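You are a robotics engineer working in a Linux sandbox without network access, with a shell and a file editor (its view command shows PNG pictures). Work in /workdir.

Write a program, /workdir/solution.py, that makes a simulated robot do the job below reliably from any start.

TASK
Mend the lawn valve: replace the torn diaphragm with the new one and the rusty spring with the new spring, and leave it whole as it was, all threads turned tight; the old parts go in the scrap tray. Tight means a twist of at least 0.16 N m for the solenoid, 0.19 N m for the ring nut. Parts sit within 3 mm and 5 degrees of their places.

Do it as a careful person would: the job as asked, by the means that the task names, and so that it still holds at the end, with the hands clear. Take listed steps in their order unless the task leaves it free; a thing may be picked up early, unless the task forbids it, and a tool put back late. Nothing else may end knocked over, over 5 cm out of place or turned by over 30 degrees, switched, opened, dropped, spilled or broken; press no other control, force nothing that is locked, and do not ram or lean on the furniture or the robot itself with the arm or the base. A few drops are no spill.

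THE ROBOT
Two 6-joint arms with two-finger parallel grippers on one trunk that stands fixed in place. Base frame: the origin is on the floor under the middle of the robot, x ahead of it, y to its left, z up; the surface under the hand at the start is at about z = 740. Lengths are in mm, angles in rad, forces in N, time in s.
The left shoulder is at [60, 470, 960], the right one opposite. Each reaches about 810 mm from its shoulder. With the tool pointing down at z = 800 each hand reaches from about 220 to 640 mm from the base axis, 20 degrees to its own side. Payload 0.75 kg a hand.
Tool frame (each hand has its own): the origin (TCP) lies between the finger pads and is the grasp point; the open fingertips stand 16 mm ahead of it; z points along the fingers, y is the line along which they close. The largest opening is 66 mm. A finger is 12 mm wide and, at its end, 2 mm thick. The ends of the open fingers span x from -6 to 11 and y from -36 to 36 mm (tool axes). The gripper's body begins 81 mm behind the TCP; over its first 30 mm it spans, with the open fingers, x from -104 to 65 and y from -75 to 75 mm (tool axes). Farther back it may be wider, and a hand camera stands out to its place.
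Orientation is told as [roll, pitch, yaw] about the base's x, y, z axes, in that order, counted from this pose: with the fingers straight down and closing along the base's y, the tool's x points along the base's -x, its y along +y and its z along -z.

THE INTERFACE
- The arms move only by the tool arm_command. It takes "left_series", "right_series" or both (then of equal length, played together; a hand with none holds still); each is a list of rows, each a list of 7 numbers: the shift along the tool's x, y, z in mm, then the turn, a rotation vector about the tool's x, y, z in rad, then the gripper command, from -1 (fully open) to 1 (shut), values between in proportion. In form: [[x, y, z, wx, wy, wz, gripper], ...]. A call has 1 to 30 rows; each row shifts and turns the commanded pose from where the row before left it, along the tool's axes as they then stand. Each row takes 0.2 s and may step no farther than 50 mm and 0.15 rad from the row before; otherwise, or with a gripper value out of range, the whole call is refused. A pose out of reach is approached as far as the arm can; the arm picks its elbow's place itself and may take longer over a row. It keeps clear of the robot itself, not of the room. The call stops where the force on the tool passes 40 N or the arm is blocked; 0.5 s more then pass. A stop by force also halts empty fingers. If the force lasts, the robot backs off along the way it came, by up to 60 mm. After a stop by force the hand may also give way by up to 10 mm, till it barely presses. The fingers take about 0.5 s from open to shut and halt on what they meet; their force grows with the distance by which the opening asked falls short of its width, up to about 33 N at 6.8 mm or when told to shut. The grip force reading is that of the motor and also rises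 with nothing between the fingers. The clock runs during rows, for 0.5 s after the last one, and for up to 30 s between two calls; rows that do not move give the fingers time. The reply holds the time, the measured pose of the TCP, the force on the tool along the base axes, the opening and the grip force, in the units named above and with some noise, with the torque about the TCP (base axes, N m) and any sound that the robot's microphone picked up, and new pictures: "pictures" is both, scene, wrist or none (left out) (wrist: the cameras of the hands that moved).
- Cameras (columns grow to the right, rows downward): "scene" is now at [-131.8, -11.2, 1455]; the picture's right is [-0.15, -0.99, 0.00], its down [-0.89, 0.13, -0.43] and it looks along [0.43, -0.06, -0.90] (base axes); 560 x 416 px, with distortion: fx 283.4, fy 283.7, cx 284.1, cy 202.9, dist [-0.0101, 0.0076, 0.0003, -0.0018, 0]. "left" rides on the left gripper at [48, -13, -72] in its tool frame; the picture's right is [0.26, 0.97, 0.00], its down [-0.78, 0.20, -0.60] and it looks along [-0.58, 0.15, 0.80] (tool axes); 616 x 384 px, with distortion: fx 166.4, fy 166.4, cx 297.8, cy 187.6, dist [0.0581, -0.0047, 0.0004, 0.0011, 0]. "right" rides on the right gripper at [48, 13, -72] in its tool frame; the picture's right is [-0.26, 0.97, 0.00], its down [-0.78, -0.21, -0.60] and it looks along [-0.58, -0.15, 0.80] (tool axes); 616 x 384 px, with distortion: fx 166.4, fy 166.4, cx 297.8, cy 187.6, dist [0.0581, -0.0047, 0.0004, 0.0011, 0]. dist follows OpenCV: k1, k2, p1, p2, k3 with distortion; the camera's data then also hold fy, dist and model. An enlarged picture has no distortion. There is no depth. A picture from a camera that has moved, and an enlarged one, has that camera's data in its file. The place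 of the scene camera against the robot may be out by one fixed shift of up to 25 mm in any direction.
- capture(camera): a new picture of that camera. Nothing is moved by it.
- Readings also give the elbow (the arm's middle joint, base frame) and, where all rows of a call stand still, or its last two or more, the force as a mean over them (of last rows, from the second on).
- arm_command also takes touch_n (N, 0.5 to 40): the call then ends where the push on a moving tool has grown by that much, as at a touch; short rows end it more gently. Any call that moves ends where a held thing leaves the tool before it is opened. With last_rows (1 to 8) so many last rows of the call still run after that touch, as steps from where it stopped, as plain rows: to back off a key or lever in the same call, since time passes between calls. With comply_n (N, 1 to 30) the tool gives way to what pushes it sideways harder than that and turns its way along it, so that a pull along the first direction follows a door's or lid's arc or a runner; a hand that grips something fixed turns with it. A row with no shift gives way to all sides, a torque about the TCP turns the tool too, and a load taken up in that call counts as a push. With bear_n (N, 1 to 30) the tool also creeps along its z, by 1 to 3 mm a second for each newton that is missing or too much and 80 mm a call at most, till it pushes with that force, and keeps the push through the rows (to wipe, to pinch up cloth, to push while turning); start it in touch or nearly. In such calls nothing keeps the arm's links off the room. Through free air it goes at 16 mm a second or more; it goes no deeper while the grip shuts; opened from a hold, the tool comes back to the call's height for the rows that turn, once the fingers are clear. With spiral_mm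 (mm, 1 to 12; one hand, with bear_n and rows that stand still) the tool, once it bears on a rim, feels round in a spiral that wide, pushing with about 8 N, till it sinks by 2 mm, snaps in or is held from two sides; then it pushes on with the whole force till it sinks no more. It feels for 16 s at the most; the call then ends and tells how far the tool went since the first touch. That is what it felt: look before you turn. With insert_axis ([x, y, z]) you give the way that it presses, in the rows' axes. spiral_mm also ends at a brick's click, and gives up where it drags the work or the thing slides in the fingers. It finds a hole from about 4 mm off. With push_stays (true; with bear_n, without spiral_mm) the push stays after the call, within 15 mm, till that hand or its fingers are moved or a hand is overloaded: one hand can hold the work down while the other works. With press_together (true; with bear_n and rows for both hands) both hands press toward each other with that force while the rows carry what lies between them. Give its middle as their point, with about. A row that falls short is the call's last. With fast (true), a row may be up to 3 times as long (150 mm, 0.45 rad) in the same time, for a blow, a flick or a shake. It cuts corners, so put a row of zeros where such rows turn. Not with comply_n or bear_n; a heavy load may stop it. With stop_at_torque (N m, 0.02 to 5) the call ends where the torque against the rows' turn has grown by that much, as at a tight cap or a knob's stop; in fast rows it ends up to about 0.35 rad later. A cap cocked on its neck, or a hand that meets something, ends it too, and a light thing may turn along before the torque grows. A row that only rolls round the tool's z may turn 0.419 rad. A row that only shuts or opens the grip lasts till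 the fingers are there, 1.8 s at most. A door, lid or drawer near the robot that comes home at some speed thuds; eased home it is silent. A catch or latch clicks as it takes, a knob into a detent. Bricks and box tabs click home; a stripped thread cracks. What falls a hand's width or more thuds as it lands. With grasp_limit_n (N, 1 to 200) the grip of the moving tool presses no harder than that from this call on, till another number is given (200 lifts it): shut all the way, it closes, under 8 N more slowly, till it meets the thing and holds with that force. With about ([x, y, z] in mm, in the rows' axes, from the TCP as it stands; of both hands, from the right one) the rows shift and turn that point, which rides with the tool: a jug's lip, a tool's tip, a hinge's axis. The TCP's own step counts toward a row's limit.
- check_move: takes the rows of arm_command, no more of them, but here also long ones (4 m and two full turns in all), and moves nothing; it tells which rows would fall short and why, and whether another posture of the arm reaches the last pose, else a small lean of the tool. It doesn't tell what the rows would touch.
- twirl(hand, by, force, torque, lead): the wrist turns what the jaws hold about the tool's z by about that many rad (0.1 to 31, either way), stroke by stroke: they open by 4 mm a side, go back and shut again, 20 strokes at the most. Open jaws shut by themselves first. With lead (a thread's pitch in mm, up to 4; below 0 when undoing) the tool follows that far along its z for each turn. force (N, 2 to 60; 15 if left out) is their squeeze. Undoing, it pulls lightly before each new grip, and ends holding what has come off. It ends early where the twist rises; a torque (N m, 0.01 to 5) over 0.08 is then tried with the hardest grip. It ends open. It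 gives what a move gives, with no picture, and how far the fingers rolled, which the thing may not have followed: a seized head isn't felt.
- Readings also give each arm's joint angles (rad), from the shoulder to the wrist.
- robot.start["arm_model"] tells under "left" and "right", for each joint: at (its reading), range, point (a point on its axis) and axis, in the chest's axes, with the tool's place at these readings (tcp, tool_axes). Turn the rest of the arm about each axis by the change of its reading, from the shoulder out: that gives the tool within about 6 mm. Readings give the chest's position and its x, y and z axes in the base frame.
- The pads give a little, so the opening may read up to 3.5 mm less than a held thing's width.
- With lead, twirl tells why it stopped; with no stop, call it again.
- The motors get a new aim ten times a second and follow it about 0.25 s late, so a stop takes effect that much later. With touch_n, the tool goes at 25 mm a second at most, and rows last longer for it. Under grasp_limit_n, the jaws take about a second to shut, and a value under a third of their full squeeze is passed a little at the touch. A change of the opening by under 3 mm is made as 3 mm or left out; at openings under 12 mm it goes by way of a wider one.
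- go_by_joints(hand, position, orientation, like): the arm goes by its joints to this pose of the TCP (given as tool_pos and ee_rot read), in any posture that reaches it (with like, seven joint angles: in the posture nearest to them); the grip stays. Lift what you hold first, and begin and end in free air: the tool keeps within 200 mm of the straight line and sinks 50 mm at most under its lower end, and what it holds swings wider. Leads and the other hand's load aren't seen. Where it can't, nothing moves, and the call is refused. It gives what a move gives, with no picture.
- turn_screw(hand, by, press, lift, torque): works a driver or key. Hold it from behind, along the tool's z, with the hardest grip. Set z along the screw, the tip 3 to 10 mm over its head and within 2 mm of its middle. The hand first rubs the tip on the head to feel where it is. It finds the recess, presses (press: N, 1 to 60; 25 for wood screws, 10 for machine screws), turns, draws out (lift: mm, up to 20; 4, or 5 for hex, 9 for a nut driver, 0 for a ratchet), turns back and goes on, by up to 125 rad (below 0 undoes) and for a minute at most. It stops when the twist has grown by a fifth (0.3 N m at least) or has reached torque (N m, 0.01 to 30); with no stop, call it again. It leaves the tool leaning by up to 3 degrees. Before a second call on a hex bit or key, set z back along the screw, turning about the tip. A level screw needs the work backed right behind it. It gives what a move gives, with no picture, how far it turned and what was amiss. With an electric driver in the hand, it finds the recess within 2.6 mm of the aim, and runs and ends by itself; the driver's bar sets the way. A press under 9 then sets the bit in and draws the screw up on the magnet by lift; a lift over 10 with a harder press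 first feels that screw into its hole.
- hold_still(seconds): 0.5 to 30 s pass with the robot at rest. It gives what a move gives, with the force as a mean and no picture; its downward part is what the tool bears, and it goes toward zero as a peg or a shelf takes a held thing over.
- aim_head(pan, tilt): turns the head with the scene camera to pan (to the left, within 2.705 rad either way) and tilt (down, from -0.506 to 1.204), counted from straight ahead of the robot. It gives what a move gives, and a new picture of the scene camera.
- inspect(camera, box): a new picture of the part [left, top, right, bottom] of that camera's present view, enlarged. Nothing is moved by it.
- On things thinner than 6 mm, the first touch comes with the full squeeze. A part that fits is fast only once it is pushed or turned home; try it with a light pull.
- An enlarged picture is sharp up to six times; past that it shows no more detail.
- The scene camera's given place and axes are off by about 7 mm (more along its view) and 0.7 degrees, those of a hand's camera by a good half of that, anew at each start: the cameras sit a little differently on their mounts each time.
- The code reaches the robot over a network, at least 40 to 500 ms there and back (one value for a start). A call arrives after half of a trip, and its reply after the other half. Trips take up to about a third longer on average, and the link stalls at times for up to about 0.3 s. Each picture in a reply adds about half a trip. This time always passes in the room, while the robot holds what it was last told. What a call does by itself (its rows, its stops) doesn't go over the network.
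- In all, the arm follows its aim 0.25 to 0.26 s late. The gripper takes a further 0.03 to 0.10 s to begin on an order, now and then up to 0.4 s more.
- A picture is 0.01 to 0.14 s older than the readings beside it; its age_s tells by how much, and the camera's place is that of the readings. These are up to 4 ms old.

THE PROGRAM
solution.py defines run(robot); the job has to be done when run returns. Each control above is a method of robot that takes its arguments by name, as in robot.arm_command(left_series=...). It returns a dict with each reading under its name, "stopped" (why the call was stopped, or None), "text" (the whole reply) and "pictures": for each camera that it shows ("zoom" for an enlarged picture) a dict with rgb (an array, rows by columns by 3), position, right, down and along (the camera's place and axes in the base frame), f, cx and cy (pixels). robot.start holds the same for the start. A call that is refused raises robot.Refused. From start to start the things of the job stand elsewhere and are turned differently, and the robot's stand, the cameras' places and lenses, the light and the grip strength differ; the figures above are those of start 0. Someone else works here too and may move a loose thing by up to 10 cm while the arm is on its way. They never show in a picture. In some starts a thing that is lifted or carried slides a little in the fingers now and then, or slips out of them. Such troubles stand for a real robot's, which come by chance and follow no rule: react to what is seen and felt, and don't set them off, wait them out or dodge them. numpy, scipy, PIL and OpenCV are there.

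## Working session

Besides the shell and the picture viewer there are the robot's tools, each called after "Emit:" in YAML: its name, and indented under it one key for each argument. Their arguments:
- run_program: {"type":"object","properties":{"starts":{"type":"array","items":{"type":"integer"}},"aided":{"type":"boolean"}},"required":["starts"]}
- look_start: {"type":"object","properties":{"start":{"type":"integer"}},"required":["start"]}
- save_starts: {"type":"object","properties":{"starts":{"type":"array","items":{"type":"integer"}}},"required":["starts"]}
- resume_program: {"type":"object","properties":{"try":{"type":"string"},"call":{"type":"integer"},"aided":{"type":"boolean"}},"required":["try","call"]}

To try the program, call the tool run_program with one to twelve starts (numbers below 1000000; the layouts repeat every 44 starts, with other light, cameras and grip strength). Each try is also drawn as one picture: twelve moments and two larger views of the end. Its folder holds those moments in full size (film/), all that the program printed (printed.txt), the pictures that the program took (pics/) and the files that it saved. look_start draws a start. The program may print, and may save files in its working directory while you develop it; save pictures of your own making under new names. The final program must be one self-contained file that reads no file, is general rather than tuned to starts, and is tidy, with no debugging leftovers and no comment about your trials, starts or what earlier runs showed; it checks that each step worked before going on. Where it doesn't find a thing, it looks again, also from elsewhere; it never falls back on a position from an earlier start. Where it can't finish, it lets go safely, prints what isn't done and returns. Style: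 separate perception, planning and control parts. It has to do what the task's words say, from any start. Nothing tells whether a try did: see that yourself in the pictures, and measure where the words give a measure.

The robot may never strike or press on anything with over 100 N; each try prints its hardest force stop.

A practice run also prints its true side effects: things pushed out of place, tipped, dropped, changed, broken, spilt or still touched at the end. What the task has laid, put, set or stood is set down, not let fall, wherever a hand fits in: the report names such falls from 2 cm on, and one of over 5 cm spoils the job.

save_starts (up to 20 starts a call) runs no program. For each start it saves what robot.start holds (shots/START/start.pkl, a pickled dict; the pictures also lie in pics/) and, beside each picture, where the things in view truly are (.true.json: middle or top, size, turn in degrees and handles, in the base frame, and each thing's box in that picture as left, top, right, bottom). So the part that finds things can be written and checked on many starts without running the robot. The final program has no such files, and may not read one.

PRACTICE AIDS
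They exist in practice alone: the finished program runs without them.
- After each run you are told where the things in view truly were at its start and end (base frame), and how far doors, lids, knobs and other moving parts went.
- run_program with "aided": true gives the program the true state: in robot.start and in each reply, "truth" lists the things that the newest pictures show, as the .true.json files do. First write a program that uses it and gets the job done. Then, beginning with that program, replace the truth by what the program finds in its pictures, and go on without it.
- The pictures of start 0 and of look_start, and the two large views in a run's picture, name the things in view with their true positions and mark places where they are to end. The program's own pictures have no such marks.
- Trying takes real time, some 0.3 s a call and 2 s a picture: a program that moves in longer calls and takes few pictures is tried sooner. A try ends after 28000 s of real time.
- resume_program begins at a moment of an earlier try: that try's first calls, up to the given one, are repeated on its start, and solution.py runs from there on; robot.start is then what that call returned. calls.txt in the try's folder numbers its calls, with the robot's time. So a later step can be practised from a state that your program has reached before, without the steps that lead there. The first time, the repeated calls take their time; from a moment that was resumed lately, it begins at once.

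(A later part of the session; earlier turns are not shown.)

```bash
cd /workdir && cat src/g_job.py
```

```text
# ======================================================================== control: the job

NOMINAL_BENCH = 740.0
TRAVEL_HEIGHT = 190.0
ON_AXIS = PAD * [0, 0, 1]
# The twist to be read at the wrist (N m): well over what is asked, since the reading includes the joint's friction.
NUT_TORQUE = 0.6
SOLENOID_TORQUE = 0.4


class Job:
    def __init__(self, robot):
        self.link = Link(robot)
        self.head = Head(self.link)
        self.hands = [Hand(self.link, side) for side in ('left', 'right')]
        self.out = list(self.hands)       # the hands that are over the bench
        self.bench = self.worker = None

    @property
    def level(self):
        return self.bench.level if self.bench else NOMINAL_BENCH

    def other(self, hand):
        return self.hands[hand is self.hands[0]]

    def holder(self):
        return next((hand for hand in self.hands if hand.hold), None)

    # ---- getting about

    def rise(self, hand):
        here = hand.pose()
        if here.p[2] < self.level + TRAVEL_HEIGHT - 15:
            hand.move(Pose(at_height(here.p, self.level + TRAVEL_HEIGHT), here.R))

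    def go_home(self, hand):
        if hand in self.out:
            self.rise(hand)
            hand.move(hand.down(np.array([300, hand.shoulder[1], self.level + 260])), step=42)
            self.out.remove(hand)

    def travel(self, hand, tool, height=TRAVEL_HEIGHT):
        """Go over everything on the bench to above a pose."""
        self.go_home(self.other(hand))
        self.out = [hand]
        self.rise(hand)
        if not hand.hold:
            hand.rebase()
        hand.move(Pose(at_height(tool.p, self.level + height), tool.R), step=30 if hand.hold else 42)

    def travel_toward(self, hand, place, height):
        """Go as near to above a place as the hand gets pointing down."""
        distance = np.clip(apart(place, hand.shoulder), 230, 555)
        self.travel(hand, hand.down(hand.shoulder + distance * heading(hand.bearing(place))), height)

    # ---- looking for things

    def look_round(self, hand, place):
        self.travel_toward(hand, place, 230)
        for view in hand.look_about():
            yield hand, [view]

    def lookouts(self, near=None):
        """Cameras, each with its pictures, from one viewpoint after another: near a place, from the head, then all over."""
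        if near is not None:
            hand = min(self.hands, key=lambda h: apart(near, h.shoulder) - 100 * (h in self.out))
            yield from self.look_round(hand, near)
        for hand in self.hands:
            self.go_home(hand)
        self.head.aim(0, 0.95)
        yield self.head, [self.head.look(corners([390, y, self.level], [240, 200, 0])) for y in (20, 400, -360)]
        for hand, side in zip(self.hands, (1, -1)):
            for x, y in ((250, 300), (270, 80), (450, 250), (330, 500)):
                yield from self.look_round(hand, np.array([x, y * side, 0]))

    def locate(self, part):
        """Make sure that it is known where a part is."""
        bench, near = self.bench, self.bench.hints.get(part)
        if part in bench.places or part in bench.inside or self.holder():
            return
        if near is not None and apart(near, bench.valve.p) < 90 and self.find_in_valve(part):
            return
        for eye, views in self.lookouts(near):
            for place in [p for p in patches(views, part, self.level) if not bench.is_taken(p, part)][:3 * len(views)]:
                if self.find_at(eye, part, Pose(place)):
                    return
        bench.mistaken.clear()
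        raise Lost(f'the {part.name} is nowhere to be seen')

    def find_at(self, eye, part, guess):
        view = eye.look(corners(middle_of(part, guess), part.radius + 22))
        found = fit_part([view], part, guess, 18)
        pose = grounded(view, part, found.pose, self.level)
        if is_convincing(view, part, found) and not self.bench.is_taken(middle_of(part, pose), part):
            self.bench.places[part] = pose
        return part in self.bench.places

    def find_in_valve(self, part):
        """Look into the valve from two sides for a part that sits in its seat or lies awry on the valve."""
        hand = self.worker
        hand.opening = part.opening
        if hand not in self.out or apart(hand.pose().p, self.bench.valve.p) > 15:
            self.over_valve(part)
        hand.move(hover(self.at_valve(part, part.seat + 5), part), step=15)
        self.recheck_valve()
        seat = self.bench.in_valve(part.seat)
        views = self.two_looks(hand, part, seat, -np.copysign(1.6, hand.aim[5]))
        found = fit_in_valve(views, part, seat)
        if found.share < 0.5 or not has_look(views[0], part, found.pose, True):
            return False
        if is_seated(part, found.pose, seat):
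            self.bench.inside.append(part)
        else:
            self.bench.places[part] = found.pose
        return True

    def find_tray(self):
        for _, views in self.lookouts(self.bench.tray and self.bench.tray.p):
            for view in views:
                for tray in oblongs(view, red, TRAY, self.level):
                    if view.sees(tray.at(corners(0, TRAY * [1, 1, 0]))).mean() > 0.7:
                        self.bench.tray = tray
                        return
        raise Trouble('the scrap tray is nowhere to be seen')

    def find_valve(self):
        for eye, views in self.lookouts(self.bench.valve.p):
            for guess in [guess for view in views for guess in oblongs(view, grey, PLATE, self.level)[:2]]:
                if apart(guess.p, self.bench.valve.p) < 220:
                    found = fit_plate(eye.look(guess.at(corners(0, PLATE + 20))), guess, 20)
                    if found.share > 0.6:
                        self.bench.valve = found.pose
                        return
        raise Trouble('the valve is nowhere to be seen')

    # ---- getting its bearings

    def whole_valve_from(self, eye, guesses):
        for guess in guesses:
            found = fit_whole_valve(eye.look(guess.at(corners(UP * 30, PLATE + [35, 35, 25]))), guess)
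            if found.share > 0.65 and found.pose.tilt < 0.2:
                return found.pose
        return None

    def valve_in_scene(self):
        for pan, tilt in ((0, 0.95), (0, 0.7), (0.4, 0.95), (-0.4, 0.95)):
            valve = self.whole_valve_from(self.head, oblongs(self.head.aim(pan, tilt), grey, PLATE, self.level)[:3])
            if valve:
                return valve
        raise Trouble('the valve is nowhere to be seen')

    def introduce(self, hand, guess):
        """Let a hand find its camera's mount from its fingers, and its tilt from the valve. Returns the valve as it sees it."""
        self.travel_toward(hand, guess.p, 230)
        calibrated = False
        for angle in (0, 0.8, -0.8, 1.6, -1.6):
            hand.roll_to(angle)
            calibrated = calibrated or hand.calibrate()
            valve = calibrated and (self.whole_valve_from(hand, [guess])
                                    or self.whole_valve_from(hand, oblongs(hand.look(), grey, PLATE, self.level)[:2]))
            if valve:
                seen = hand.pose().inverse() @ valve
                hand.level_by(valve.axis)
                return upright(hand.pose() @ seen)
        raise Trouble(f'the {hand.side} hand cannot make out ' + ('the valve' if calibrated else 'its fingers'))

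    def get_bearings(self):
        for hand in self.hands:
            self.go_home(hand)
        in_scene = guess = self.valve_in_scene()
        self.bench = None
        for hand in sorted(self.hands, key=lambda h: apart(h.shoulder, in_scene.p)):
            valve = self.introduce(hand, upright(guess))
            self.bench = self.bench or Bench(valve)
            guess = self.bench.valve
            hand.shift = hand.shift + guess.p - valve.p
            views = list(hand.look_about())
            hand.gains = white_balance(views, guess.p)
            for view in views:
                view.balance(hand.gains)
                self.bench.note_bare(view)
        self.head.shift = self.head.shift + guess.p - in_scene.p
        self.head.gains = white_balance([self.head.view_of(self.head.picture)], guess.p)
        left, right = (apart(hand.shoulder, guess.p) for hand in self.hands)
        self.worker = self.hands[bool(left > UPRIGHT_REACH and right < left)]
        return True

    def sight_worker(self):
        """Refine the working hand's tilt and camera from two pictures of the valve taken half a turn apart."""
        hand, bench = self.worker, self.bench
        self.over_valve(BONNET)
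        hand.move(self.at_valve(BONNET, VALVE_HEIGHT + 24 - BONNET.pinch, ON_AXIS))
        angle = np.clip(hand.aim[5] % np.pi, 0.45, 2.7)
        views = []
        for roll in sorted((angle, angle - np.pi), key=lambda a: abs(a - hand.aim[5])):
            hand.roll_to(roll)
            views.append(hand.look(bench.valve.at(np.vstack([corners(0, PLATE + 8), UP * (VALVE_HEIGHT + 25)]))))
        plates = [fit_freely(view, plate_shape, bench.valve) for view in views]
        if min(plate.share for plate in plates) < 0.6:
            raise Trouble('the valve is not where it was')
        seen = views[0].tool.inverse() @ Pose((plates[0].pose.p + plates[1].pose.p) / 2, plates[0].pose.R)
        hand.level_by(plates[0].pose.axis + plates[1].pose.axis)
        views = [hand.place_view(view) for view in views]
        cap = fit(views, cap_shape, upright(views[0].tool @ seen), (4, 2, 0.8), 10, 1e-4)
        places = [fit_plate(view, cap.pose, 4).pose.p for view in views]
        middle = np.mean(places, 0)
        if cap.share < 0.6 or apart(middle, cap.pose.p) > 4:
            raise Trouble('the solenoid is not where it belongs')
        hand.sight_in(np.mean([view.tool.local(p) for view, p in zip(views, places)], 0),
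                      np.mean([view.tool.local(middle) for view in views], 0))
        bench.valve = Pose(middle, cap.pose.R)

    def draw_near(self):
        """Slide the valve a little toward the working arm where that would have to stretch for it."""
        hand = self.worker
        self.sight_worker()
        short = -hand.spare_reach(self.at_valve(NUT, NUT.seat, ON_AXIS))
        if short > -5:
            self.grip_to_turn(NUT, 0.0)
            before = hand.pose().at(ON_AXIS)
            hand.draw(-heading(hand.bearing(before)) * min(short + 20, 36), ON_AXIS)
            self.bench.valve = self.bench.valve.shifted((hand.pose().at(ON_AXIS) - before) * [1, 1, 0])
            hand.grip(OPEN)
            self.sight_worker()
        return True

    def take_stock(self):
        self.find_tray()
        for part in SPARES:
            self.locate(part)
        return True

    # ---- at the valve

    def at_valve(self, part, height, pad=PAD):
        """The working hand's pose with the part, held or to be gripped, upright at this height on the valve's axis."""
        hand, valve = self.worker, self.bench.in_valve(height)
        if hand.hold:
            return Pose(valve.p, valve.R @ turn(UP * across_pipe(hand, valve))) @ hand.hold.pose.inverse()
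        return gripping(part, valve, across_pipe(hand, valve), pad=pad)

    def see_valve(self, reach=5):
        """Look at the valve's plate from where the working hand is; tells whether it is still about there."""
        hand = self.worker
        view = hand.look(self.bench.valve.at(corners(0, PLATE + reach + 4)))
        if hand.hold:
            view.blockers += hulls_of(hand.hold.part, view.tool @ hand.hold.pose)
        found = fit_plate(view, self.bench.valve, reach)
        if found.share > 0.6:
            self.bench.valve = found.pose
        return found.share > 0.6

    def recheck_valve(self):
        if not self.see_valve():
            raise Trouble('the valve is not where it was')

    def over_valve(self, part):
        for _ in range(3):
            self.travel(self.worker, self.at_valve(part, 0))
            if self.see_valve(10):
                return
            self.find_valve()
        raise Trouble('the valve cannot be made out from above')

    def close_in(self, part, angle=None):
        """Bring the open fingers round a part that sits in the valve; one that is to be turned, with the wrist at an angle.

        The empty hand only turns above the part, where the fingers cannot catch on its ribs."""
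        hand, pad, clear = self.worker, PAD if angle is None else ON_AXIS, part.height - part.pinch + 9
        if hand.opening == 0:
            hand.grip(part.opening)
            hand.move(hand.pose().shifted(UP * (clear + 11)), step=15)
            hand.roll_to(hand.joints_for(self.at_valve(part, part.seat, pad))[5])
        else:
            hand.opening = part.opening
            self.over_valve(part)
            hand.move(self.at_valve(part, part.seat + clear + 11, pad))
        self.recheck_valve()
        tool = self.at_valve(part, part.seat, pad)
        if angle is not None:
            tool = tool @ rolled(hand.joints_for(tool)[5] - angle)
            hand.roll_to(angle)
        hand.settle(tool.shifted(UP * clear), 1.0, 2.5, pad)
        hand.settle(tool, 0.9, 1.7, pad)

    def squeeze(self, hand, part, force=None):
        if abs(hand.grip(0, force or part.force) - part.width) > 3.5:
            width = hand.width
            hand.grip(part.opening)
            raise Trouble(f'the fingers closed to {width:.0f} mm, not on the {part.name}')

    def take_out(self, part):
        hand, bench = self.worker, self.bench
        self.close_in(part)
        bench.forget(part, bench.valve.p)
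        self.squeeze(hand, part)
        self.note_hold(hand, part, bench.in_valve(part.seat))
        here = hand.pose()
        for rise in np.arange(10, part.entry - part.seat + 20, 10):
            hand.move(here.shifted(UP * rise), step=12)
            if hand.pose().p[2] - here.p[2] < rise - 14:
                hand.move(here, step=12)
                self.let_go(hand)
                bench.forget(part, bench.valve.p)
                bench.undone -= 4 * (part is BONNET)
                raise Trouble(f'the {part.name} does not come out')
        self.rise(hand)
        self.check_hold(hand)

    def grip_to_turn(self, part, angle):
        self.close_in(part, angle)
        self.squeeze(self.worker, part)

    def turn_nut(self, action, *arguments, **options):
        """Let the hand that grips the nut do a turning action, and count how far it turns."""
        before = self.worker.joints()[5]
        result = action(*arguments, **options)
        self.bench.undone += self.worker.joints()[5] - before
        return result

    def unscrew_nut(self):
        hand, bench = self.worker, self.bench
        while bench.undone < NUT_THREAD + 1.5:
            self.grip_to_turn(bench.nut, -hand.ROLL_END)
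            if not self.turn_nut(hand.roll, -2 * hand.ROLL_END, may_stop=True, stop_at_torque=0.8):
                raise Trouble('the ring nut sticks')
        hand.grip(OPEN)
        self.rise(hand)

    def insert(self, part):
        """Let the held part down into the valve; where it will not go, it is set aside to be gripped anew."""
        hand = self.worker
        for offset in (0, 1.3, -1.3):
            self.over_valve(part)
            self.check_hold(hand)
            if not is_straight(hand.hold):
                return
            hand.move(self.at_valve(part, part.entry + 16), step=20)
            self.recheck_valve()
            foot, aside = hand.hold.pose.p, offset * heading(hand.pose().yaw)
            hand.settle(self.at_valve(part, part.entry + 4).shifted(aside), 0.6, 2.0, foot)
            if hand.lower(self.at_valve(part, part.seat - 1).shifted(aside), foot, steer=7) < 5:
                self.let_go(hand)
                self.bench.forget(part, self.bench.valve.p)
                return
            hand.move(self.at_valve(part, part.entry + 10), step=8)
        self.put_aside(hand, hand)
        raise Trouble(f'the {part.name} does not go in')

    # ---- picking up and setting down

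    def note_hold(self, hand, part, pose):
        """The fingers have closed on a part that had this pose, and so have centred and straightened it between them."""
        local = hand.pose().inverse() @ pose
        axis, pinch = unit(local.axis * [1, 0, 1]), local.at(UP * part.pinch) * [1, 0, 1]
        if axis[2] > 0 and part in SPRINGS:
            axis, pinch = -axis, local.at(UP * (part.height - part.pinch)) * [1, 0, 1]
        self.bench.forget(part, pose.p)
        hand.hold = Hold(part, Pose(pinch - axis * part.pinch, np.column_stack([np.cross([0, 1, 0], axis), [0, 1, 0], axis])))

    def check_hold(self, hand):
        part, held = hand.hold
        view = hand.look((hand.pose() @ held).at(corners(UP * part.height / 2, [part.radius + 5] * 2 + [part.height / 2 + 5])))
        found = fit_held(view, part, held, hand.width)
        if found.share > 0.5:
            hand.hold = Hold(part, found.pose)

    def two_looks(self, hand, part, pose, roll):
        box = corners(middle_of(part, pose), [part.radius + 18] * 2 + [part.height / 2 + 8])
        views = [hand.look(box)]
        if roll:
            hand.roll(-roll)
            views.append(hand.look(box))
        return views

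    def best_grasp(self, hand, part, options):
        self.go_home(self.other(hand))
        for _, tool in options[:30]:
            if hand.can_take(Pose(at_height(tool.p, self.level + TRAVEL_HEIGHT), tool.R), hover(tool, part), tool):
                return tool
        return None

    def side_look(self, hand, part, tool):
        """A roll from which the hand, over a grasp, gets a second view of the part."""
        above, room = hover(tool, part), Room(self.bench, part)
        for roll in (1.6, -1.6, 0.9, -0.9):
            aside = above @ rolled(roll)
            if (abs(hand.joints_for(above)[5] - roll) < hand.ROLL_END
                    and np.isfinite(room.crowding(aside))
                    and not DECK.hides((aside @ hand.mount).p, corners(tool.at(PAD), 0.6 * part.radius)).any()
                    and hand.can_take(above, aside)):
                return roll
        return 0

    def pick(self, part, liked):
        """Pick up a loose part, with the liked hand unless the other holds it much better.

        Where the part turns out to lie otherwise than was thought, only its place is put right."""
        bench, pose = self.bench, self.bench.places[part]
        options = {hand: grasps(hand, bench, part, pose) for hand in self.hands}
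        able = sorted((hand for hand in self.hands if options[hand]),
                      key=lambda hand: options[hand][0][0] + (hand is not liked) * (1.2 if liked is self.worker else 9))
        hand, tool = next(((h, t) for h in able for t in [self.best_grasp(h, part, options[h])] if t), (None, None))
        bench.forget(part, pose.p)
        if not tool:
            raise Trouble(f'neither hand can get at the {part.name}')
        hand.opening = part.opening
        if hand not in self.out or apart(hand.pose().p, hover(tool, part).p) > 40:
            self.travel(hand, hover(tool, part))
        roll = self.side_look(hand, part, tool)
        hand.move(hover(tool, part) @ rolled(roll), step=20)
        views = self.two_looks(hand, part, pose, roll)
        in_valve = apart(middle_of(part, pose), bench.valve.p) < 15
        found = fit_in_valve(views, part, pose) if in_valve else fit_part(views, part, pose, 26)
        if found.share < 0.5 or not has_look(views[0], part, found.pose, True):
            bench.mistaken.append((part, pose.p))
            return
        shift = middle_of(part, found.pose) - middle_of(part, pose)
        axis = found.pose.axis * (np.sign(found.pose.axis @ pose.axis) if part in SPRINGS else 1)
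        if norm(shift) > 6 or angle_between(axis, pose.axis) > 0.12:
            bench.places[part] = found.pose
            return
        tool = Pose(middle_of(part, found.pose), swing(pose.axis, axis)) @ tool.shifted(-middle_of(part, pose))
        hand.settle(tool.shifted(-tool.axis * (part.height - part.pinch + 9)), 1.5, 2.5)
        hand.settle(tool, 0.8, 1.3)
        self.squeeze(hand, part)
        self.note_hold(hand, part, found.pose)
        hand.move(lifted(hand.pose(), part), step=12)
        self.rise(hand)
        self.check_hold(hand)

    def take(self, part, liked):
        if part in self.bench.inside:
            self.take_out(part)
        else:
            self.pick(part, liked)

    def let_go(self, hand):
        part, held = hand.hold
        self.bench.places[part], self.bench.facing[part], hand.hold = hand.pose() @ held, hand.pose().yaw, None
        hand.grip(part.opening)
        hand.move(hand.pose().shifted(UP * (part.height - part.pinch + 12)), step=12)

    def release_for(self, hand, place):
        self.go_home(self.other(hand))
        for tool in releases(hand, self.bench, place)[:12]:
            if hand.can_take(Pose(at_height(tool.p, self.level + TRAVEL_HEIGHT), tool.R), tool):
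                return tool
        return None

    def set_down(self, hand, places, doubt):
        """Set the held part down at the first of the places that the hand gets at.

        It feels for the ground up to doubt mm under where that should be."""
        part = hand.hold.part
        self.rise(hand)
        place, tool = next(((p, t) for p in places for t in [self.release_for(hand, p)] if t), (None, None))
        if not tool:
            raise Trouble(f'there is no place in reach for the {part.name}')
        self.bench.spoilt.append(place)
        resting = tool @ hand.hold.pose
        self.travel(hand, tool)
        hand.move(tool.shifted(UP * 35))
        self.check_hold(hand)
        tool, foot = resting @ hand.hold.pose.inverse(), hand.hold.pose.p
        hand.settle(tool.shifted(UP * 11), 3, 2.5, foot)
        if all(hand.lower(tool.shifted(-UP * doubt), foot) > doubt + leeway for leeway in (5, 8 + 2 * len(self.bench.spoilt))):
            raise Trouble(f'something is in the way of the {part.name}')
        self.let_go(hand)
        self.bench.places[part] = Pose(at_height(self.bench.places[part].p, resting.p[2]), resting.R)
        self.bench.spoilt.pop()

    def put_aside(self, hand, fetcher):
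        part = hand.hold.part
        places = free_places(self.bench, part, hand, fetcher, self.other(hand))[:8]
        if part is NEW_SPRING and is_crosswise(hand.hold):
            places.sort(key=lambda place: np.round(regrip_cost(fetcher, self.bench, part, place)))
        self.set_down(hand, places, 9)

    def put_in_tray(self, hand):
        part = hand.hold.part
        self.find_tray()
        self.set_down(hand, tray_places(self.bench, hand), 3)
        self.look_again(hand, part)

    def look_again(self, hand, part):
        """See whether a part and the tray are where they are thought to be."""
        pose = self.bench.places[part]
        self.find_tray()
        self.bench.forget(part, pose.p)
        if hand in self.out:
            self.find_at(hand, part, pose)

    # ---- the steps: each does the next thing that is needed, and tells whether it is complete

    def open_valve(self):
        self.locate(BONNET)
        place = self.bench.places.get(BONNET)
        if place and apart(place.p, self.bench.valve.p) > 75:
            return True
        if self.holder():
            self.put_aside(self.holder(), self.worker)
        elif BONNET in self.bench.inside and self.bench.undone < NUT_THREAD + 1.5:
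            self.unscrew_nut()
        else:
            self.take(BONNET, self.worker)
        return False

    def scrap(self, part):
        self.locate(part)
        place, hand = self.bench.places.get(part), self.holder()
        if place and self.bench.in_tray(middle_of(part, place), 0.8 * part.radius):
            return True
        nearest = min(self.hands, key=lambda h: apart(h.shoulder, self.bench.tray.p))
        if not hand:
            self.take(part, nearest)
        elif hand is nearest:
            self.put_in_tray(hand)
        else:
            self.put_aside(hand, nearest)
        return False

    def put_in(self, part):
        self.locate(part)
        hand = self.holder()
        if part in self.bench.inside:
            self.bench.undone = NUT_THREAD
            return True
        if not hand:
            self.take(part, self.worker)
        elif hand is self.worker and is_straight(hand.hold):
            self.insert(part)
        else:
            self.put_aside(hand, self.worker)
        return False

    def screw_down_nut(self):
        hand, bench, tight = self.worker, self.bench, False
        while not tight and bench.undone > -9:
            self.grip_to_turn(bench.nut, hand.ROLL_END)
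            hand.move(hand.pose().shifted(-UP * 3), step=10)
            easy = min(bench.undone - 1.2, hand.aim[5] + hand.ROLL_END)
            free = easy <= 0 or self.turn_nut(hand.roll, easy, 0.3, may_stop=True, stop_at_torque=0.25)
            if not free or hand.aim[5] > 0.1 - hand.ROLL_END:
                tight = self.turn_nut(hand.screw_home, NUT_TORQUE, 0.025)
        hand.grip(OPEN)
        self.rise(hand)
        if not tight:
            bench.undone = NUT_THREAD
            raise Trouble('the ring nut does not take its thread')
        if bench.undone > 3:
            self.unscrew_nut()
            bench.undone = NUT_THREAD
            raise Trouble('the ring nut binds before it is down')
        return True

    def seat_nut_anew(self):
        hand = self.worker
        self.grip_to_turn(NUT, 0.0)
        self.turn_nut(hand.roll, -2.0, may_stop=True, stop_at_torque=1.0)
        hand.grip(OPEN)
        self.rise(hand)
        self.screw_down_nut()

    def tighten_solenoid(self):
        """The solenoid takes a twist only while the nut clamps the bonnet, which otherwise turns along with it."""
        hand = self.worker
        for start, end in ((1.0, 0.75), (1.0, 0.75), (hand.ROLL_END, -hand.ROLL_END)):
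            self.grip_to_turn(BONNET, start)
            tight = hand.screw_home(SOLENOID_TORQUE, 0.007, end)
            hand.grip(BONNET.opening)
            self.rise(hand)
            if tight:
                return True
            self.seat_nut_anew()
        raise Trouble('the solenoid does not get tight')

    def check_valve(self):
        self.bench.forget(BONNET, self.bench.valve.p)
        self.find_in_valve(BONNET)
        if BONNET not in self.bench.inside:
            raise Trouble('the bonnet is not seen to sit right')
        return True

    def clear_hands(self):
        for hand in self.hands:
            self.go_home(hand)
        return True

    def steps(self):
        return [
            ('find the valve', self.get_bearings),
            ('find the spares and the scrap tray', self.take_stock),
            ('bring the valve within easy reach', self.draw_near),
            ('take off the ring nut and the bonnet', self.open_valve),
            ('scrap the rusty spring', self.scrap, OLD_SPRING),
            ('scrap the torn diaphragm', self.scrap, OLD_DIAPHRAGM),
            ('put in the new diaphragm', self.put_in, NEW_DIAPHRAGM),
            ('put in the new spring', self.put_in, NEW_SPRING),
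            ('put the bonnet back', self.put_in, BONNET),
            ('screw the ring nut tight', self.screw_down_nut),
            ('turn the solenoid tight', self.tighten_solenoid),
            ('check the closed valve', self.check_valve),
            ('take the hands away', self.clear_hands),
        ]

    # ---- when things go wrong

    def back_off(self):
        for hand in list(self.out):
            if not hand.hold and hand.opening == 0:
                hand.grip(min(hand.width + 16, OPEN))
            self.rise(hand)
            hand.rebase()

    def see_through(self, step, *arguments):
        """Repeat a step till it is complete, backing off after each trouble."""
        troubles, shaken = [], False
        for _ in range(24):
            try:
                if shaken:
                    self.back_off()
                shaken = False
                if step(*arguments):
                    return
            except (Trouble, self.link.robot.Refused) as trouble:
                if isinstance(trouble, Slip):
                    self.bench.forget(trouble.part, trouble.place)
                troubles, shaken = troubles + [trouble], True
                if len(troubles) > 4 or sum(isinstance(t, Lost) for t in troubles) > 1:
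                    raise
                print(f'Trying again: {trouble}.')
        raise Trouble('it does not come to an end')

    def give_up(self):
        """Set down what is held, where there is room for it, and take the hands away."""
        for action in (self.back_off, self.empty_hands, self.empty_hands, self.back_off, self.clear_hands):
            with suppress(Trouble, self.link.robot.Refused):
                action()

    def empty_hands(self):
        if self.holder():
            self.put_aside(self.holder(), self.holder())

    def do_all(self):
        """Work through the steps; returns those that are not done. A lost old part does not hold up the mending."""
        steps, not_done = self.steps(), []
        for number, (name, step, *arguments) in enumerate(steps):
            try:
                self.see_through(step, *arguments)
            except (Trouble, self.link.robot.Refused) as trouble:
                not_done.append(f'{name} ({trouble})')
                if not (isinstance(trouble, Lost) and step == self.scrap):
                    self.give_up()
                    return not_done + [later for later, *_ in steps[number + 1:-1]]
        return not_done


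def run(robot):
    not_done = Job(robot).do_all()
    print('Not done: ' + '; '.join(not_done) + '.' if not_done else 'The valve is mended and the old parts are in the scrap tray.')
```

```bash
cd /workdir && grep -v plug runs/050_start211/log.txt | cut -c1-200 | sed -n '150,260p'
```

```text
[ 464  631]  settle took 12
[ 477  645]  lowered short 0.7 in 13 calls, off [0.5 0.6]
[ 477  645]   right [448.8 -95.6 828.2] tilt [ 0.1 -1.4] w 19.6 19.7 F [-2.9 -2.1  4.3] M [-0.02, 0.0, 0.04] lag [  1 -10  -3   3  -4   2] q6 -1.51
[ 479  648] > find_in_valve new spring
[ 481  650]  plate [446.  -93.2 741.3] d [-0.2  0.5] yaw 48.2 share 1.00 75 T[446, -93, 775] y-134.0 t0
[ 484  652]  seated new spring miss [ 1.3 -0.2 -0.7] t4 share 0.69 128 look True T[447, -93, 816] y85.0 t0 T[446, -93, 775] y-134.0 t0
[ 484  652] === stash 8 at call 484
[ 484  652] #### step 8 put the bonnet back
[ 484  652] > pick bonnet right
[ 485  652]  grasp right (array([ 562.7, -344.1,  797.3]), 'tilt', array([0., 0.]), 'roll -0.0') cost 0.07 1 checks
[ 493  665]  fit_part bonnet 2 [ 559.3 -344.2  777.9] d [-1.4  0.3  0.1] tilt [ 0.4 -0. ] share 0.98 229 T[559, -344, 759] y-160.0 t0
[ 501  676]  gripped right [ 562.5 -343.6  798.1] tilt [ 0.5 -0. ] w 26.6 33.1 F [5.4 1.1 1.3] M [-0.07, 0.08, 0.0] lag [  1 -23  -3  -1  -1   1] q6 -0.04
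[ 504  679]  fit_held bonnet pinch [ 2.6 -0.  13.4] d [-0.7 -0.   1.7] lean -0.8 was -0.0 share 0.89 104 w 26.6 T[554, -345, 893] y-160.0 t1
[ 504  679] > insert bonnet
[ 506  683]  plate [445.4 -92.9 741.3] d [-0.6  0.2] yaw 48.3 share 1.00 78 T[446, -93, 775] y-134.0 t0
[ 507  683]  fit_held bonnet pinch [ 2.3 -0.1 13.8] d [-0.4 -0.1  0.4] lean -0.8 was -0.8 share 0.97 104 w 26.6 T[445, -93, 895] y147.0 t1
[ 509  686]  plate [445.8 -93.5 741.3] d [ 0.4 -0.5] yaw 48.3 share 1.00 83 T[446, -93, 775] y-134.0 t0
[ 521  699]  settle took 12
[ 526  705]  lowered short 0.7 in 5 calls, off [ 0.2 -0.2]
[ 526  705]   right [447.6 -94.8 863.8] tilt [-0.8 -0.6] w 26.6 33.1 F [1.6 2.1 1.7] M [-0.09, 0.05, 0.0] lag [  2 -15  -4   2  -3   0] q6 -1.50
[ 528  708] > find_in_valve bonnet
[ 530  709]  plate [445.7 -92.7 741.3] d [-0.1  0.7] yaw 48.3 share 1.00 94 T[446, -93, 775] y-134.0 t0
[ 533  712]  seated bonnet miss [-0.2 -0.6 -0. ] t0 share 0.97 228 look True T[446, -94, 823] y147.0 t0 T[446, -93, 775] y-134.0 t0
[ 533  712] === stash 9 at call 533
[ 533  712] #### step 9 screw the ring nut tight
[ 536  718] plate [445.1 -92.7 741.3] d [-0.5  0.1] yaw 48.3 share 1.00 94 T[446, -93, 775] y-134.0 t0
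[ 538  720] plate [446.1 -93.5 741.3] d [ 1.  -0.8] yaw 48.2 share 0.98 65 T[446, -93, 775] y-134.0 t0
[ 547  733] gripped right [445.1 -93.9 829.5] tilt [-0.3 -0.1] w 58.2 33.4 F [-3.4 -4.1 -0.1] M [0.12, -0.11, 0.07] lag [  0 -21  -7   4   0   1] q6 2.75
[ 553  744] plate [446.1 -93.  741.3] d [-0.   0.5] yaw 48.2 share 1.00 67 T[446, -93, 775] y-134.0 t0
[ 562  757] gripped right [447.3 -92.7 829.2] tilt [ 0.1 -0.5] w 58.0 32.9 F [3.7 3.1 0.2] M [0.04, 0.13, 0.05] lag [  2 -24 -10   4   2  -1] q6 2.75
[ 568  768] plate [446.3 -93.3 741.3] d [ 0.1 -0.2] yaw 48.2 share 1.00 67 T[446, -93, 775] y-134.0 t0
[ 572  775] gripped right [445.4 -93.8 825.4] tilt [-0.1 -0. ] w 58.2 33.0 F [-1.  -0.9 -0.3] M [0.12, -0.12, 0.01] lag [  2 -21  -4   1  -3  -6] q6 2.75
[ 578  786] plate [446.3 -93.1 741.3] d [0.  0.2] yaw 48.2 share 1.00 64 T[446, -93, 775] y-134.0 t0
[ 586  798] gripped right [446.1 -93.5 823.6] tilt [-0.4  0.1] w 58.0 32.8 F [4.2 5.2 2.3] M [-0.31, 0.14, -0.01] lag [  2 -20 -12   2  -1  -6] q6 2.75
[ 597  817] STOPPED arm_command stopped in row 29 (right hand): the torque grew by the amount asked; the commanded pose is now the measured one
[ 600  820] screw_home True 12 calls Mz 0.66 w 58.0 q6 -0.94 undone before 1.21
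[ 602  823] nut down, undone -0.41
[ 602  823] === stash 10 at call 602
[ 602  823] #### step 10 turn the solenoid tight
[ 605  826] plate [445.4 -92.6 741.3] d [-0.8  0.4] yaw 48.3 share 1.00 93 T[446, -93, 775] y-134.0 t0
[ 607  828] plate [445.4 -92.9 741.3] d [-0.  -0.3] yaw 48.3 share 1.00 92 T[446, -93, 775] y-134.0 t0
[ 616  841] gripped right [445.3 -93.1 860. ] tilt [-0.  0.] w 26.6 33.2 F [2.7 1.7 0. ] M [-0.03, 0.14, -0.02] lag [  0 -27 -12   2   2   1] q6 1.00
[ 619  844] screw_home True 3 calls Mz 0.41 w 26.6 q6 0.98 undone before -0.41
[ 621  848] === stash 11 at call 621
[ 621  848] #### step 11 check the closed valve
[ 621  848] > find_in_valve bonnet
[ 623  854]  plate [445.6 -92.6 741.3] d [0.2 0.3] yaw 48.3 share 1.00 94 T[446, -93, 775] y-134.0 t0
[ 626  857]  seated bonnet miss [-0.1 -0.5 -0.7] t0 share 0.97 227 look True T[446, -94, 823] y147.0 t0 T[446, -93, 775] y-134.0 t0
[ 626  857] === stash 12 at call 626
[ 626  857] #### step 12 take the hands away
[ 627  861] === stash 13 at call 627
[ 627  861] not done []
```

```bash
cd /workdir && grep -v plug runs/050_start203/log.txt | grep -E "TROUBLE|STOPPED|####|lowered|places|seated" | cut -c1-170
```

```text
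[   0    0] #### step 0 find the valve
[  27   42] #### step 1 find the spares and the scrap tray
[  55   69] #### step 2 bring the valve within easy reach
[  64   83] #### step 3 take off the ring nut and the bonnet
[ 157  222] places bonnet [[496, -328], [432, -452], [512, -192], [292, 8]]
[ 171  240]  lowered short 7.0 in 9 calls, off [3.5 0.3]
[ 173  243] #### step 4 scrap the rusty spring
[ 210  289]  lowered short -0.7 in 8 calls, off [0.5 0.4]
[ 218  298] #### step 5 scrap the torn diaphragm
[ 255  346]  lowered short -0.1 in 7 calls, off [3.7 2.1]
[ 263  354] #### step 6 put in the new diaphragm
[ 291  393] places new diaphragm [[328, 12]]
[ 304  409]  lowered short 9.3 in 8 calls, off [ 2.7 -5. ]
[ 365  492]  lowered short 9.7 in 7 calls, off [0.7 1.3]
[ 381  509]  lowered short 10.5 in 6 calls, off [2.8 0.9]
[ 407  537]  lowered short 0.2 in 7 calls, off [0.4 0.4]
[ 414  545]  seated new diaphragm miss [ 0.3 -0.2 -0.2] t0 share 0.99 96 look True T[434, -55, 810] y106.0 t0 T[434, -55, 775] y-125.0 t0
[ 414  545] #### step 7 put in the new spring
[ 449  592] places new spring [[336, 16]]
[ 460  606]  lowered short 12.5 in 6 calls, off [ 0.5 -2.5]
[ 516  681]  lowered short 12.7 in 8 calls, off [1.2 0.6]
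[ 543  710]  lowered short 0.4 in 11 calls, off [-0.1 -0.9]
[ 550  718]  seated new spring miss [ 0.2 -0.9 -1.7] t4 share 0.77 128 look True T[434, -55, 816] y-167.0 t0 T[434, -55, 775] y-125.0 t0
[ 550  718] #### step 8 put the bonnet back
[ 587  764]  lowered short 0.5 in 6 calls, off [ 0.3 -0.4]
[ 594  772]  seated bonnet miss [-0.  -0.5 -0.5] t0 share 0.99 230 look True T[434, -55, 823] y-130.0 t0 T[434, -55, 775] y-125.0 t0
[ 594  772] #### step 9 screw the ring nut tight
[ 668  886] STOPPED arm_command stopped in row 13 (right hand): the torque grew by the amount asked; the commanded pose is now the measured one
[ 673  893] #### step 10 turn the solenoid tight
[ 761 1015]  STOPPED arm_command stopped in row 29 (right hand): the torque grew by the amount asked; the commanded pose is now the measured one
[ 787 1049] #### step 11 check the closed valve
[ 792 1059]  seated bonnet miss [-0.5 -0.6 -0.2] t0 share 0.97 229 look True T[433, -55, 823] y-147.0 t0 T[434, -55, 775] y-125.0 t0
[ 792 1059] #### step 12 take the hands away
```

```bash
cd /workdir && cat src/f_plan.py && grep -v plug runs/050_start203/log.txt | sed -n '/step 9 screw/,$p' | cut -c1-190
```

```text
# ======================================================================== planning: grasps, releases and free places

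UPRIGHT_REACH = 575.0     # from the shoulder, with the tool pointing straight down at the bench
LEANING_REACH = 690.0
LEANS = (0.0, -0.2, 0.2, -0.35, 0.35, -0.5, 0.5, -0.7, 0.7, -0.9)     # of the tool against a part's axis; below 0 the camera dips
CROSSWISE = -np.pi / 2
YAWS = np.arange(24) * np.pi / 12


class Bench:
    """What is known of the work: the valve, the parts in it, the places of the loose ones, and where it is bare."""

    def __init__(self, valve):
        self.valve, self.tray = valve, None
        self.inside = [OLD_DIAPHRAGM, OLD_SPRING, BONNET]
        self.places = {}      # of the loose parts whose place is known
        self.hints = {}       # where to look first for the others
        self.spoilt = []      # places where setting down has failed
        self.mistaken = []    # parts, each with a place where something else has been taken for it
        self.undone = 0.0     # how far the ring nut is turned back from its seat
        self.facing = {}      # the tool's yaw when it last let go of each part
        self.chart = Chart(self.level, 4.0)
        self.looks, self.sightings, self.redness = np.zeros((3,) + self.chart.points.shape[:2])

    @property
    def level(self):
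        return self.valve.p[2]

    def in_valve(self, height):
        return self.valve.shifted(UP * height)

    @property
    def nut(self):
        """The ring nut, with the height at which it now sits."""
        return NUT._replace(seat=NUT.seat + np.clip(self.undone, 0, NUT_THREAD) * NUT_PITCH / (2 * np.pi))

    def forget(self, part, near):
        self.places.pop(part, None)
        self.inside = [thing for thing in self.inside if thing is not part]
        self.hints[part] = near

    def in_tray(self, place, margin=0):
        return bool((np.abs(self.tray.local(place)) < TRAY - margin)[:2].all())

    def note_bare(self, view):
        hue = self.chart.lay(view, wood_hue, np.nan)
        wood = np.isfinite(hue)
        if wood.sum() > 500:
            self.looks += self.chart.seen(view)
            self.sightings[wood] += 1
            self.redness[wood] += hue[wood] - np.median(hue[wood])

    @property
    def bare(self):
        """Where the bench's own wood has been seen; boards that lie on it are redder."""
        redness = cv2.blur(self.redness, (5, 5)) / np.maximum(cv2.blur(self.sightings, (5, 5)), 0.1)
        boards = cv2.dilate(cv2.erode((redness > 0.06).astype(np.uint8), disc(6)), disc(10))
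        return (self.sightings > 0.45 * self.looks) & (boards == 0)

    def fixture_gaps(self):
        """How far each place of the chart is from the valve and from the tray."""
        return [(np.abs(pose.local(self.chart.points)) - size)[..., :2].max(-1)
                for pose, size in ((self.valve, PLATE), (self.tray, TRAY))]

    @property
    def clutter(self):
        """How high an unknown thing may stand at each place of the chart: the wider it is, the higher."""
        unknown = (self.sightings <= 0.45 * self.looks) & (self.chart.points[..., 0] > DECK_EDGE + 60)
        unknown &= np.min(self.fixture_gaps(), 0) > 25
        depth = self.chart.distance_from(cv2.morphologyEx(unknown.astype(np.uint8), cv2.MORPH_OPEN, disc(3)) == 0)
        return np.minimum(4.5 * depth, 270)

    def is_taken(self, place, part):
        """Whether what is seen at a place is known to be something other than this part."""
        if part in SPARES and part not in self.hints and self.in_tray(place):
            return True
        return (any(apart(place, pose.p) < 0.8 * thing.radius for thing, pose in self.places.items())
                or sum(thing is part and apart(place, wrong) < 25 for thing, wrong in self.mistaken) > 1)


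class Room:
    """What a hand has to keep clear of while it handles a part."""
    BODY = np.array([[x, y, z] for x in np.linspace(-104, 65, 8) for y in np.linspace(-75, 75, 7) for z in (-81, -111)]
                    + [[60, y, -62] for y in (-35, 0, 35)] + [[x, y, -200] for x in (-45, 45) for y in (-45, 45)])

    def __init__(self, bench, part):
        self.chart, self.clutter, self.level = bench.chart, bench.level + bench.clutter, bench.level
        if part in bench.places:
            self.level = min(self.level, lowest(part, bench.places[part]))
        valve = [block(-PLATE * [1, 1, 0], PLATE), drum(27, 0, 64), PIPE_HULL] + (TOP_HULLS if BONNET in bench.inside else [])
        self.hulls = [DECK.placed(Pose([-6, 0, 0]))] + [hull.placed(bench.valve) for hull in valve]
        self.hulls += [hull for thing, pose in bench.places.items() if thing is not part for hull in hulls_of(thing, pose)]
        self.fingers = np.array([[FINGER_MIDDLE + x, side * min(part.opening / 2 + y, 75), FINGER_END - back]
                                 for back in (0, 10, 20, 35, 50, 65, 80) for x in (-5.1 - 0.34 * back, 4.8 + 0.21 * back)
                                 for y in (0.1 * back, 1.7 + 0.44 * back) for side in (-1, 1)])

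    def crowding(self, tool):
        """A cost that grows as the hand comes near the bench or a thing on it, and is infinite where it would hit one."""
        body = tool.at(self.BODY)
        points = np.vstack([tool.at(self.fingers), body])
        gap = min([hull.gap(points) for hull in self.hulls] + [2 * (points[:, 2].min() - self.level) + 6])
        doubt = ramp((self.clutter[self.chart.cells(body)] - body[:, 2]).max(), -10, 60)
        return np.inf if gap < 0 else 3 * max(0.0, 1 - gap / 20) ** 2 + 1.2 * doubt


def awkwardness(hand, tool):
    """A cost for tilting and rolling the tool, infinite beyond the arm's reach."""
    roll = wrap(tool.yaw - hand.down(tool.p).yaw)
    short = max(0.0, 5 - hand.spare_reach(tool))
    return np.inf if short > 10 else angle_between(tool.axis, -UP) + 0.12 * abs(roll) + 0.05 * short


def hover(tool, part):
    """The pose from which the hand looks at a part and then comes down on it."""
    return tool.shifted(-tool.axis * (part.height - part.pinch + 30))


def lifted(tool, part):
    """The pose to which the hand first lifts a part: off the bench, and out from under the edge of the robot's body."""
    return tool.shifted([max(0.0, DECK_EDGE + part.radius + 20 - tool.at(PAD)[0]), 0, 30])


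def gripping(part, pose, yaw=0.0, lean=0.0, pad=PAD):
    R = pose.R @ pointing_down(yaw) @ turn([0, lean, 0])
    return Pose(pose.at(UP * part.pinch) - R @ pad, R)


def grasps(hand, bench, part, pose):
    """Tool poses that grip a loose part, with their costs, best first.

    A straight hold is worth most. Held crosswise, a lying spring can only be laid down again, which does for scrap."""
    room, middle, options = Room(bench, part), middle_of(part, pose), []
    lying = part in SPRINGS and pose.tilt > 0.8
    axes, leans = [pose.axis], {lean: 1 + 2 * abs(lean) if lean else 0 for lean in LEANS if lean <= 0 or not lying}
    if lying:
        axes, leans[CROSSWISE] = [pose.axis, -pose.axis], 0 if part in SCRAP else 6
    for axis in axes:
        R = tipped(angle_between(axis, UP), np.arctan2(axis[1], axis[0]))
        laid = Pose(middle - axis * part.height / 2, R)
        for lean, drawback in leans.items():
            for yaw in YAWS:
                tool = gripping(part, laid, yaw, lean)
                cost = drawback + awkwardness(hand, tool)
                if part is BONNET:     # gripped as it was left, it goes back facing as it did
                    cost += abs(wrap(tool.yaw - bench.facing.get(part, tool.yaw)))
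                if np.isfinite(cost) and tool.axis[2] < -0.6:
                    cost += room.crowding(tool)
                    cost += 2 * DECK.hides((hover(tool, part) @ hand.mount).p, corners(middle, part.radius)).mean()
                    options.append((cost, tool))
    return sorted((option for option in options if np.isfinite(option[0])), key=lambda option: option[0])


def lying_at(part, place, toward):
    return Pose(place + UP * part.radius, tipped(np.pi / 2, toward)) @ Pose(-UP * part.height / 2)


def releases(hand, bench, place):
    """Tool poses that stand the held part at a place, best first.

    A spring that is held crosswise is laid square to the arm, since it can then be gripped aslant and stood up."""
    part, held = hand.hold
    poses = [Pose(place, turn(UP * yaw)) for yaw in YAWS]
    if is_crosswise(hand.hold):
        poses = [lying_at(part, place, yaw) @ rolled(spin) for spin in (0, np.pi) for yaw in YAWS]
    room, tools = Room(bench, part), [pose @ held.inverse() for pose in poses]
    costs = [awkwardness(hand, tool) + room.crowding(tool) + abs(pose.axis @ heading(hand.bearing(place)))
             for pose, tool in zip(poses, tools)]
    return [tools[i] for i in np.argsort(costs) if np.isfinite(costs[i])]


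def regrip_cost(hand, bench, part, place):
    """The cost of the best grasp of a spring that lies at a place, square to the arm."""
    options = grasps(hand, bench, part, lying_at(part, place, hand.bearing(place) + np.pi / 2))
    return options[0][0] if options else np.inf


def across_pipe(hand, valve):
    """The yaw of the tool, against the valve's, at which its camera sees both ends of the valve's plate."""
    return min((-np.pi / 2, np.pi / 2), key=lambda yaw: abs(wrap(valve.yaw + yaw - hand.bearing(valve.p))))


def free_places(bench, part, setter, fetcher, other):
    """Places to set a part down, best first: roomy, handy for the hand that is to fetch it, and out of the way."""
    points, distance_from = bench.chart.points, bench.chart.distance_from
    taken = cv2.morphologyEx((~bench.bare).astype(np.uint8), cv2.MORPH_OPEN, disc(3))
    maybe_tall = cv2.morphologyEx(taken, cv2.MORPH_OPEN, disc(18)).astype(bool) & (points[..., 0] > 260)
    gaps = [distance_from(taken > 0), points[..., 0] - DECK_EDGE - 30] + bench.fixture_gaps()
    gaps += [apart(points, pose.p) - 1.5 * thing.radius - 10 for thing, pose in bench.places.items() if thing is not part]
    gaps += [apart(points, place) for place in bench.spoilt]
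    room = np.min(gaps, 0) - max(part.opening / 2, part.radius)
    cost = 0.05 * apart(points, bench.valve.p) - np.minimum(room, 45)
    cost += 0.4 * np.maximum(0, 130 - distance_from(maybe_tall))
    cost += 0.3 * np.maximum(0, apart(points, fetcher.shoulder) - UPRIGHT_REACH + 10)
    cost += 0.3 * np.maximum(0, apart(points, setter.shoulder) - UPRIGHT_REACH + 15)
    cost += 0.3 * np.maximum(0, 270 - apart(points, setter.shoulder))
    if part is BONNET:
        cost += 0.5 * np.maximum(0, 155 - apart(points, bench.valve.p))
        cost += 0.1 * np.maximum(0, LEANING_REACH + 60 - apart(points, other.shoulder))
    farthest = LEANING_REACH if part in SCRAP else UPRIGHT_REACH + 5
    usable = (room > 8) & (apart(points, setter.shoulder) < UPRIGHT_REACH + 5) & (apart(points, fetcher.shoulder) < farthest)
    score = np.where(usable, 500 - cost, 0).astype(np.float32)
    return [at_height(points[cell], bench.level) for cell in bench.chart.peaks(score, 1, 16)]


def tray_places(bench, hand):
    """Places on the tray's floor, best first: clear of what lies there, then near the hand's shoulder."""
    def cost(place):
        crowded = sum(max(0.0, thing.radius + 40 - apart(place, pose.p)) for thing, pose in bench.places.items())
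        return crowded + 0.1 * apart(place, hand.shoulder) + sum(100 for bad in bench.spoilt if apart(place, bad) < 25)

    return sorted((bench.tray.at([x, y, TRAY_FLOOR]) for x in (-32, 32, 0) for y in (-9, 9)), key=cost)


def is_straight(hold):
    return angle_between(hold.pose.axis, -UP) < 0.14


def is_crosswise(hold):
    return abs(hold.pose.axis[2]) < 0.4
[ 594  772] #### step 9 screw the ring nut tight
[ 597  778] plate [433.8 -52.6 740.5] d [ 0.2 -0. ] yaw 54.9 share 1.00 93 T[434, -55, 775] y-125.0 t0
[ 599  780] plate [434.1 -53.  740.5] d [ 0.3 -0.5] yaw 54.9 share 1.00 73 T[434, -55, 775] y-125.0 t0
[ 613  798] gripped right [434.5 -53.2 833.5] tilt [0.2 0.1] w 57.7 32.9 F [-7.4 -8.9  0.2] M [0.03, -0.05, 0.04] lag [  0 -22  -4   1 -14   3] q6 2.75
[ 619  811] plate [434.2 -53.1 740.5] d [ 0.1 -0. ] yaw 54.9 share 1.00 71 T[434, -55, 775] y-125.0 t0
[ 629  825] gripped right [434.2 -53.5 827.4] tilt [0.1 0.3] w 57.7 32.7 F [-4.9 -5.2  0. ] M [-0.03, -0.25, -0.03] lag [  0 -20 -14   2   2   5] q6 2.75
[ 635  835] plate [434.3 -53.1 740.5] d [ 0.1 -0. ] yaw 54.9 share 1.00 68 T[434, -55, 775] y-125.0 t0
[ 647  853] gripped right [435.4 -52.9 823.8] tilt [0.1 0.1] w 57.7 33.2 F [3.3 3.9 2.3] M [-0.11, 0.19, 0.01] lag [  0 -21 -12   1   1   3] q6 2.75
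[ 653  863] plate [434.3 -53.  740.5] d [0.  0.1] yaw 54.9 share 1.00 65 T[434, -55, 775] y-125.0 t0
[ 657  871] gripped right [434.  -53.4 822.2] tilt [0.2 0. ] w 58.0 33.4 F [ 1.8 -0.1  0.7] M [0.27, 0.24, 0.16] lag [ -2 -20 -10  -1   0  -3] q6 2.75
[ 668  886] STOPPED arm_command stopped in row 13 (right hand): the torque grew by the amount asked; the commanded pose is now the measured one
[ 671  890] screw_home True 12 calls Mz 1.12 w 58.0 q6 -0.08 undone before 1.21
[ 673  893] nut down, undone 0.46
[ 673  893] === stash 10 at call 673
[ 673  893] #### step 10 turn the solenoid tight
[ 676  898] plate [433.6 -52.4 740.5] d [-0.7  0.6] yaw 54.9 share 1.00 93 T[434, -55, 775] y-125.0 t0
[ 678  899] plate [433.5 -52.9 740.5] d [-0.1 -0.5] yaw 54.9 share 1.00 91 T[434, -55, 775] y-125.0 t0
[ 693  918] gripped right [433.3 -52.1 860.9] tilt [ 0.2 -0.2] w 26.5 32.7 F [7.3 8.7 0.4] M [-0.08, -0.02, -0.06] lag [ -2 -24 -11   3   5   0] q6 1.00
[ 710  936] screw_home False 17 calls Mz 0.1 w 26.5 q6 0.69 undone before 0.46
[ 712  940] > seat_nut_anew
[ 715  946]  plate [433.7 -52.6 740.5] d [0.2 0.3] yaw 54.9 share 1.00 93 T[434, -55, 775] y-125.0 t0
[ 717  948]  plate [434.4 -53.  740.5] d [ 0.7 -0.4] yaw 54.9 share 1.00 65 T[434, -55, 775] y-125.0 t0
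[ 727  961]  gripped right [434.8 -52.3 821.8] tilt [-0.2 -0.3] w 58.0 33.0 F [2.  2.3 0.8] M [-0.11, -0.06, 0.03] lag [ -1 -25   0   2  -5  -1] q6 0.00
[ 734  976]  plate [433.7 -52.6 740.5] d [-0.7  0.4] yaw 54.9 share 1.00 93 T[434, -55, 775] y-125.0 t0
[ 736  978]  plate [434.2 -52.9 740.5] d [ 0.5 -0.3] yaw 54.9 share 1.00 64 T[434, -55, 775] y-125.0 t0
[ 750  997]  gripped right [435.  -52.7 823.1] tilt [-0.3 -0.1] w 57.7 32.7 F [-4.3 -2.8 -0.3] M [-0.14, -0.21, -0.03] lag [  0 -27  -4   4  -2  -1] q6 2.75
[ 761 1015]  STOPPED arm_command stopped in row 29 (right hand): the torque grew by the amount asked; the commanded pose is now the measured one
[ 764 1018]  screw_home True 12 calls Mz 0.66 w 57.7 q6 -0.17 undone before 1.21
[ 766 1022]  nut down, undone -0.43
[ 769 1027] plate [433.7 -52.8 740.5] d [-0.5  0.2] yaw 54.9 share 1.00 93 T[434, -55, 775] y-125.0 t0
[ 771 1028] plate [433.7 -52.8 740.5] d [-0.  0.] yaw 54.9 share 1.00 91 T[434, -55, 775] y-125.0 t0
[ 782 1043] gripped right [432.9 -52.5 860.5] tilt [0.3 0.1] w 26.7 33.1 F [2.9 1.9 0.7] M [-0.02, 0.11, -0.01] lag [ -1 -18 -18   3   1   4] q6 0.99
[ 785 1046] screw_home True 3 calls Mz 0.41 w 26.7 q6 0.98 undone before -0.43
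[ 787 1049] === stash 11 at call 787
[ 787 1049] #### step 11 check the closed valve
[ 787 1049] > find_in_valve bonnet
[ 789 1056]  plate [433.8 -52.5 740.5] d [0.1 0.2] yaw 54.9 share 1.00 94 T[434, -55, 775] y-125.0 t0
[ 792 1059]  seated bonnet miss [-0.5 -0.6 -0.2] t0 share 0.97 229 look True T[433, -55, 823] y-147.0 t0 T[434, -55, 775] y-125.0 t0
[ 792 1059] === stash 12 at call 792
[ 792 1059] #### step 12 take the hands away
[ 793 1063] === stash 13 at call 793
[ 793 1063] not done []
```

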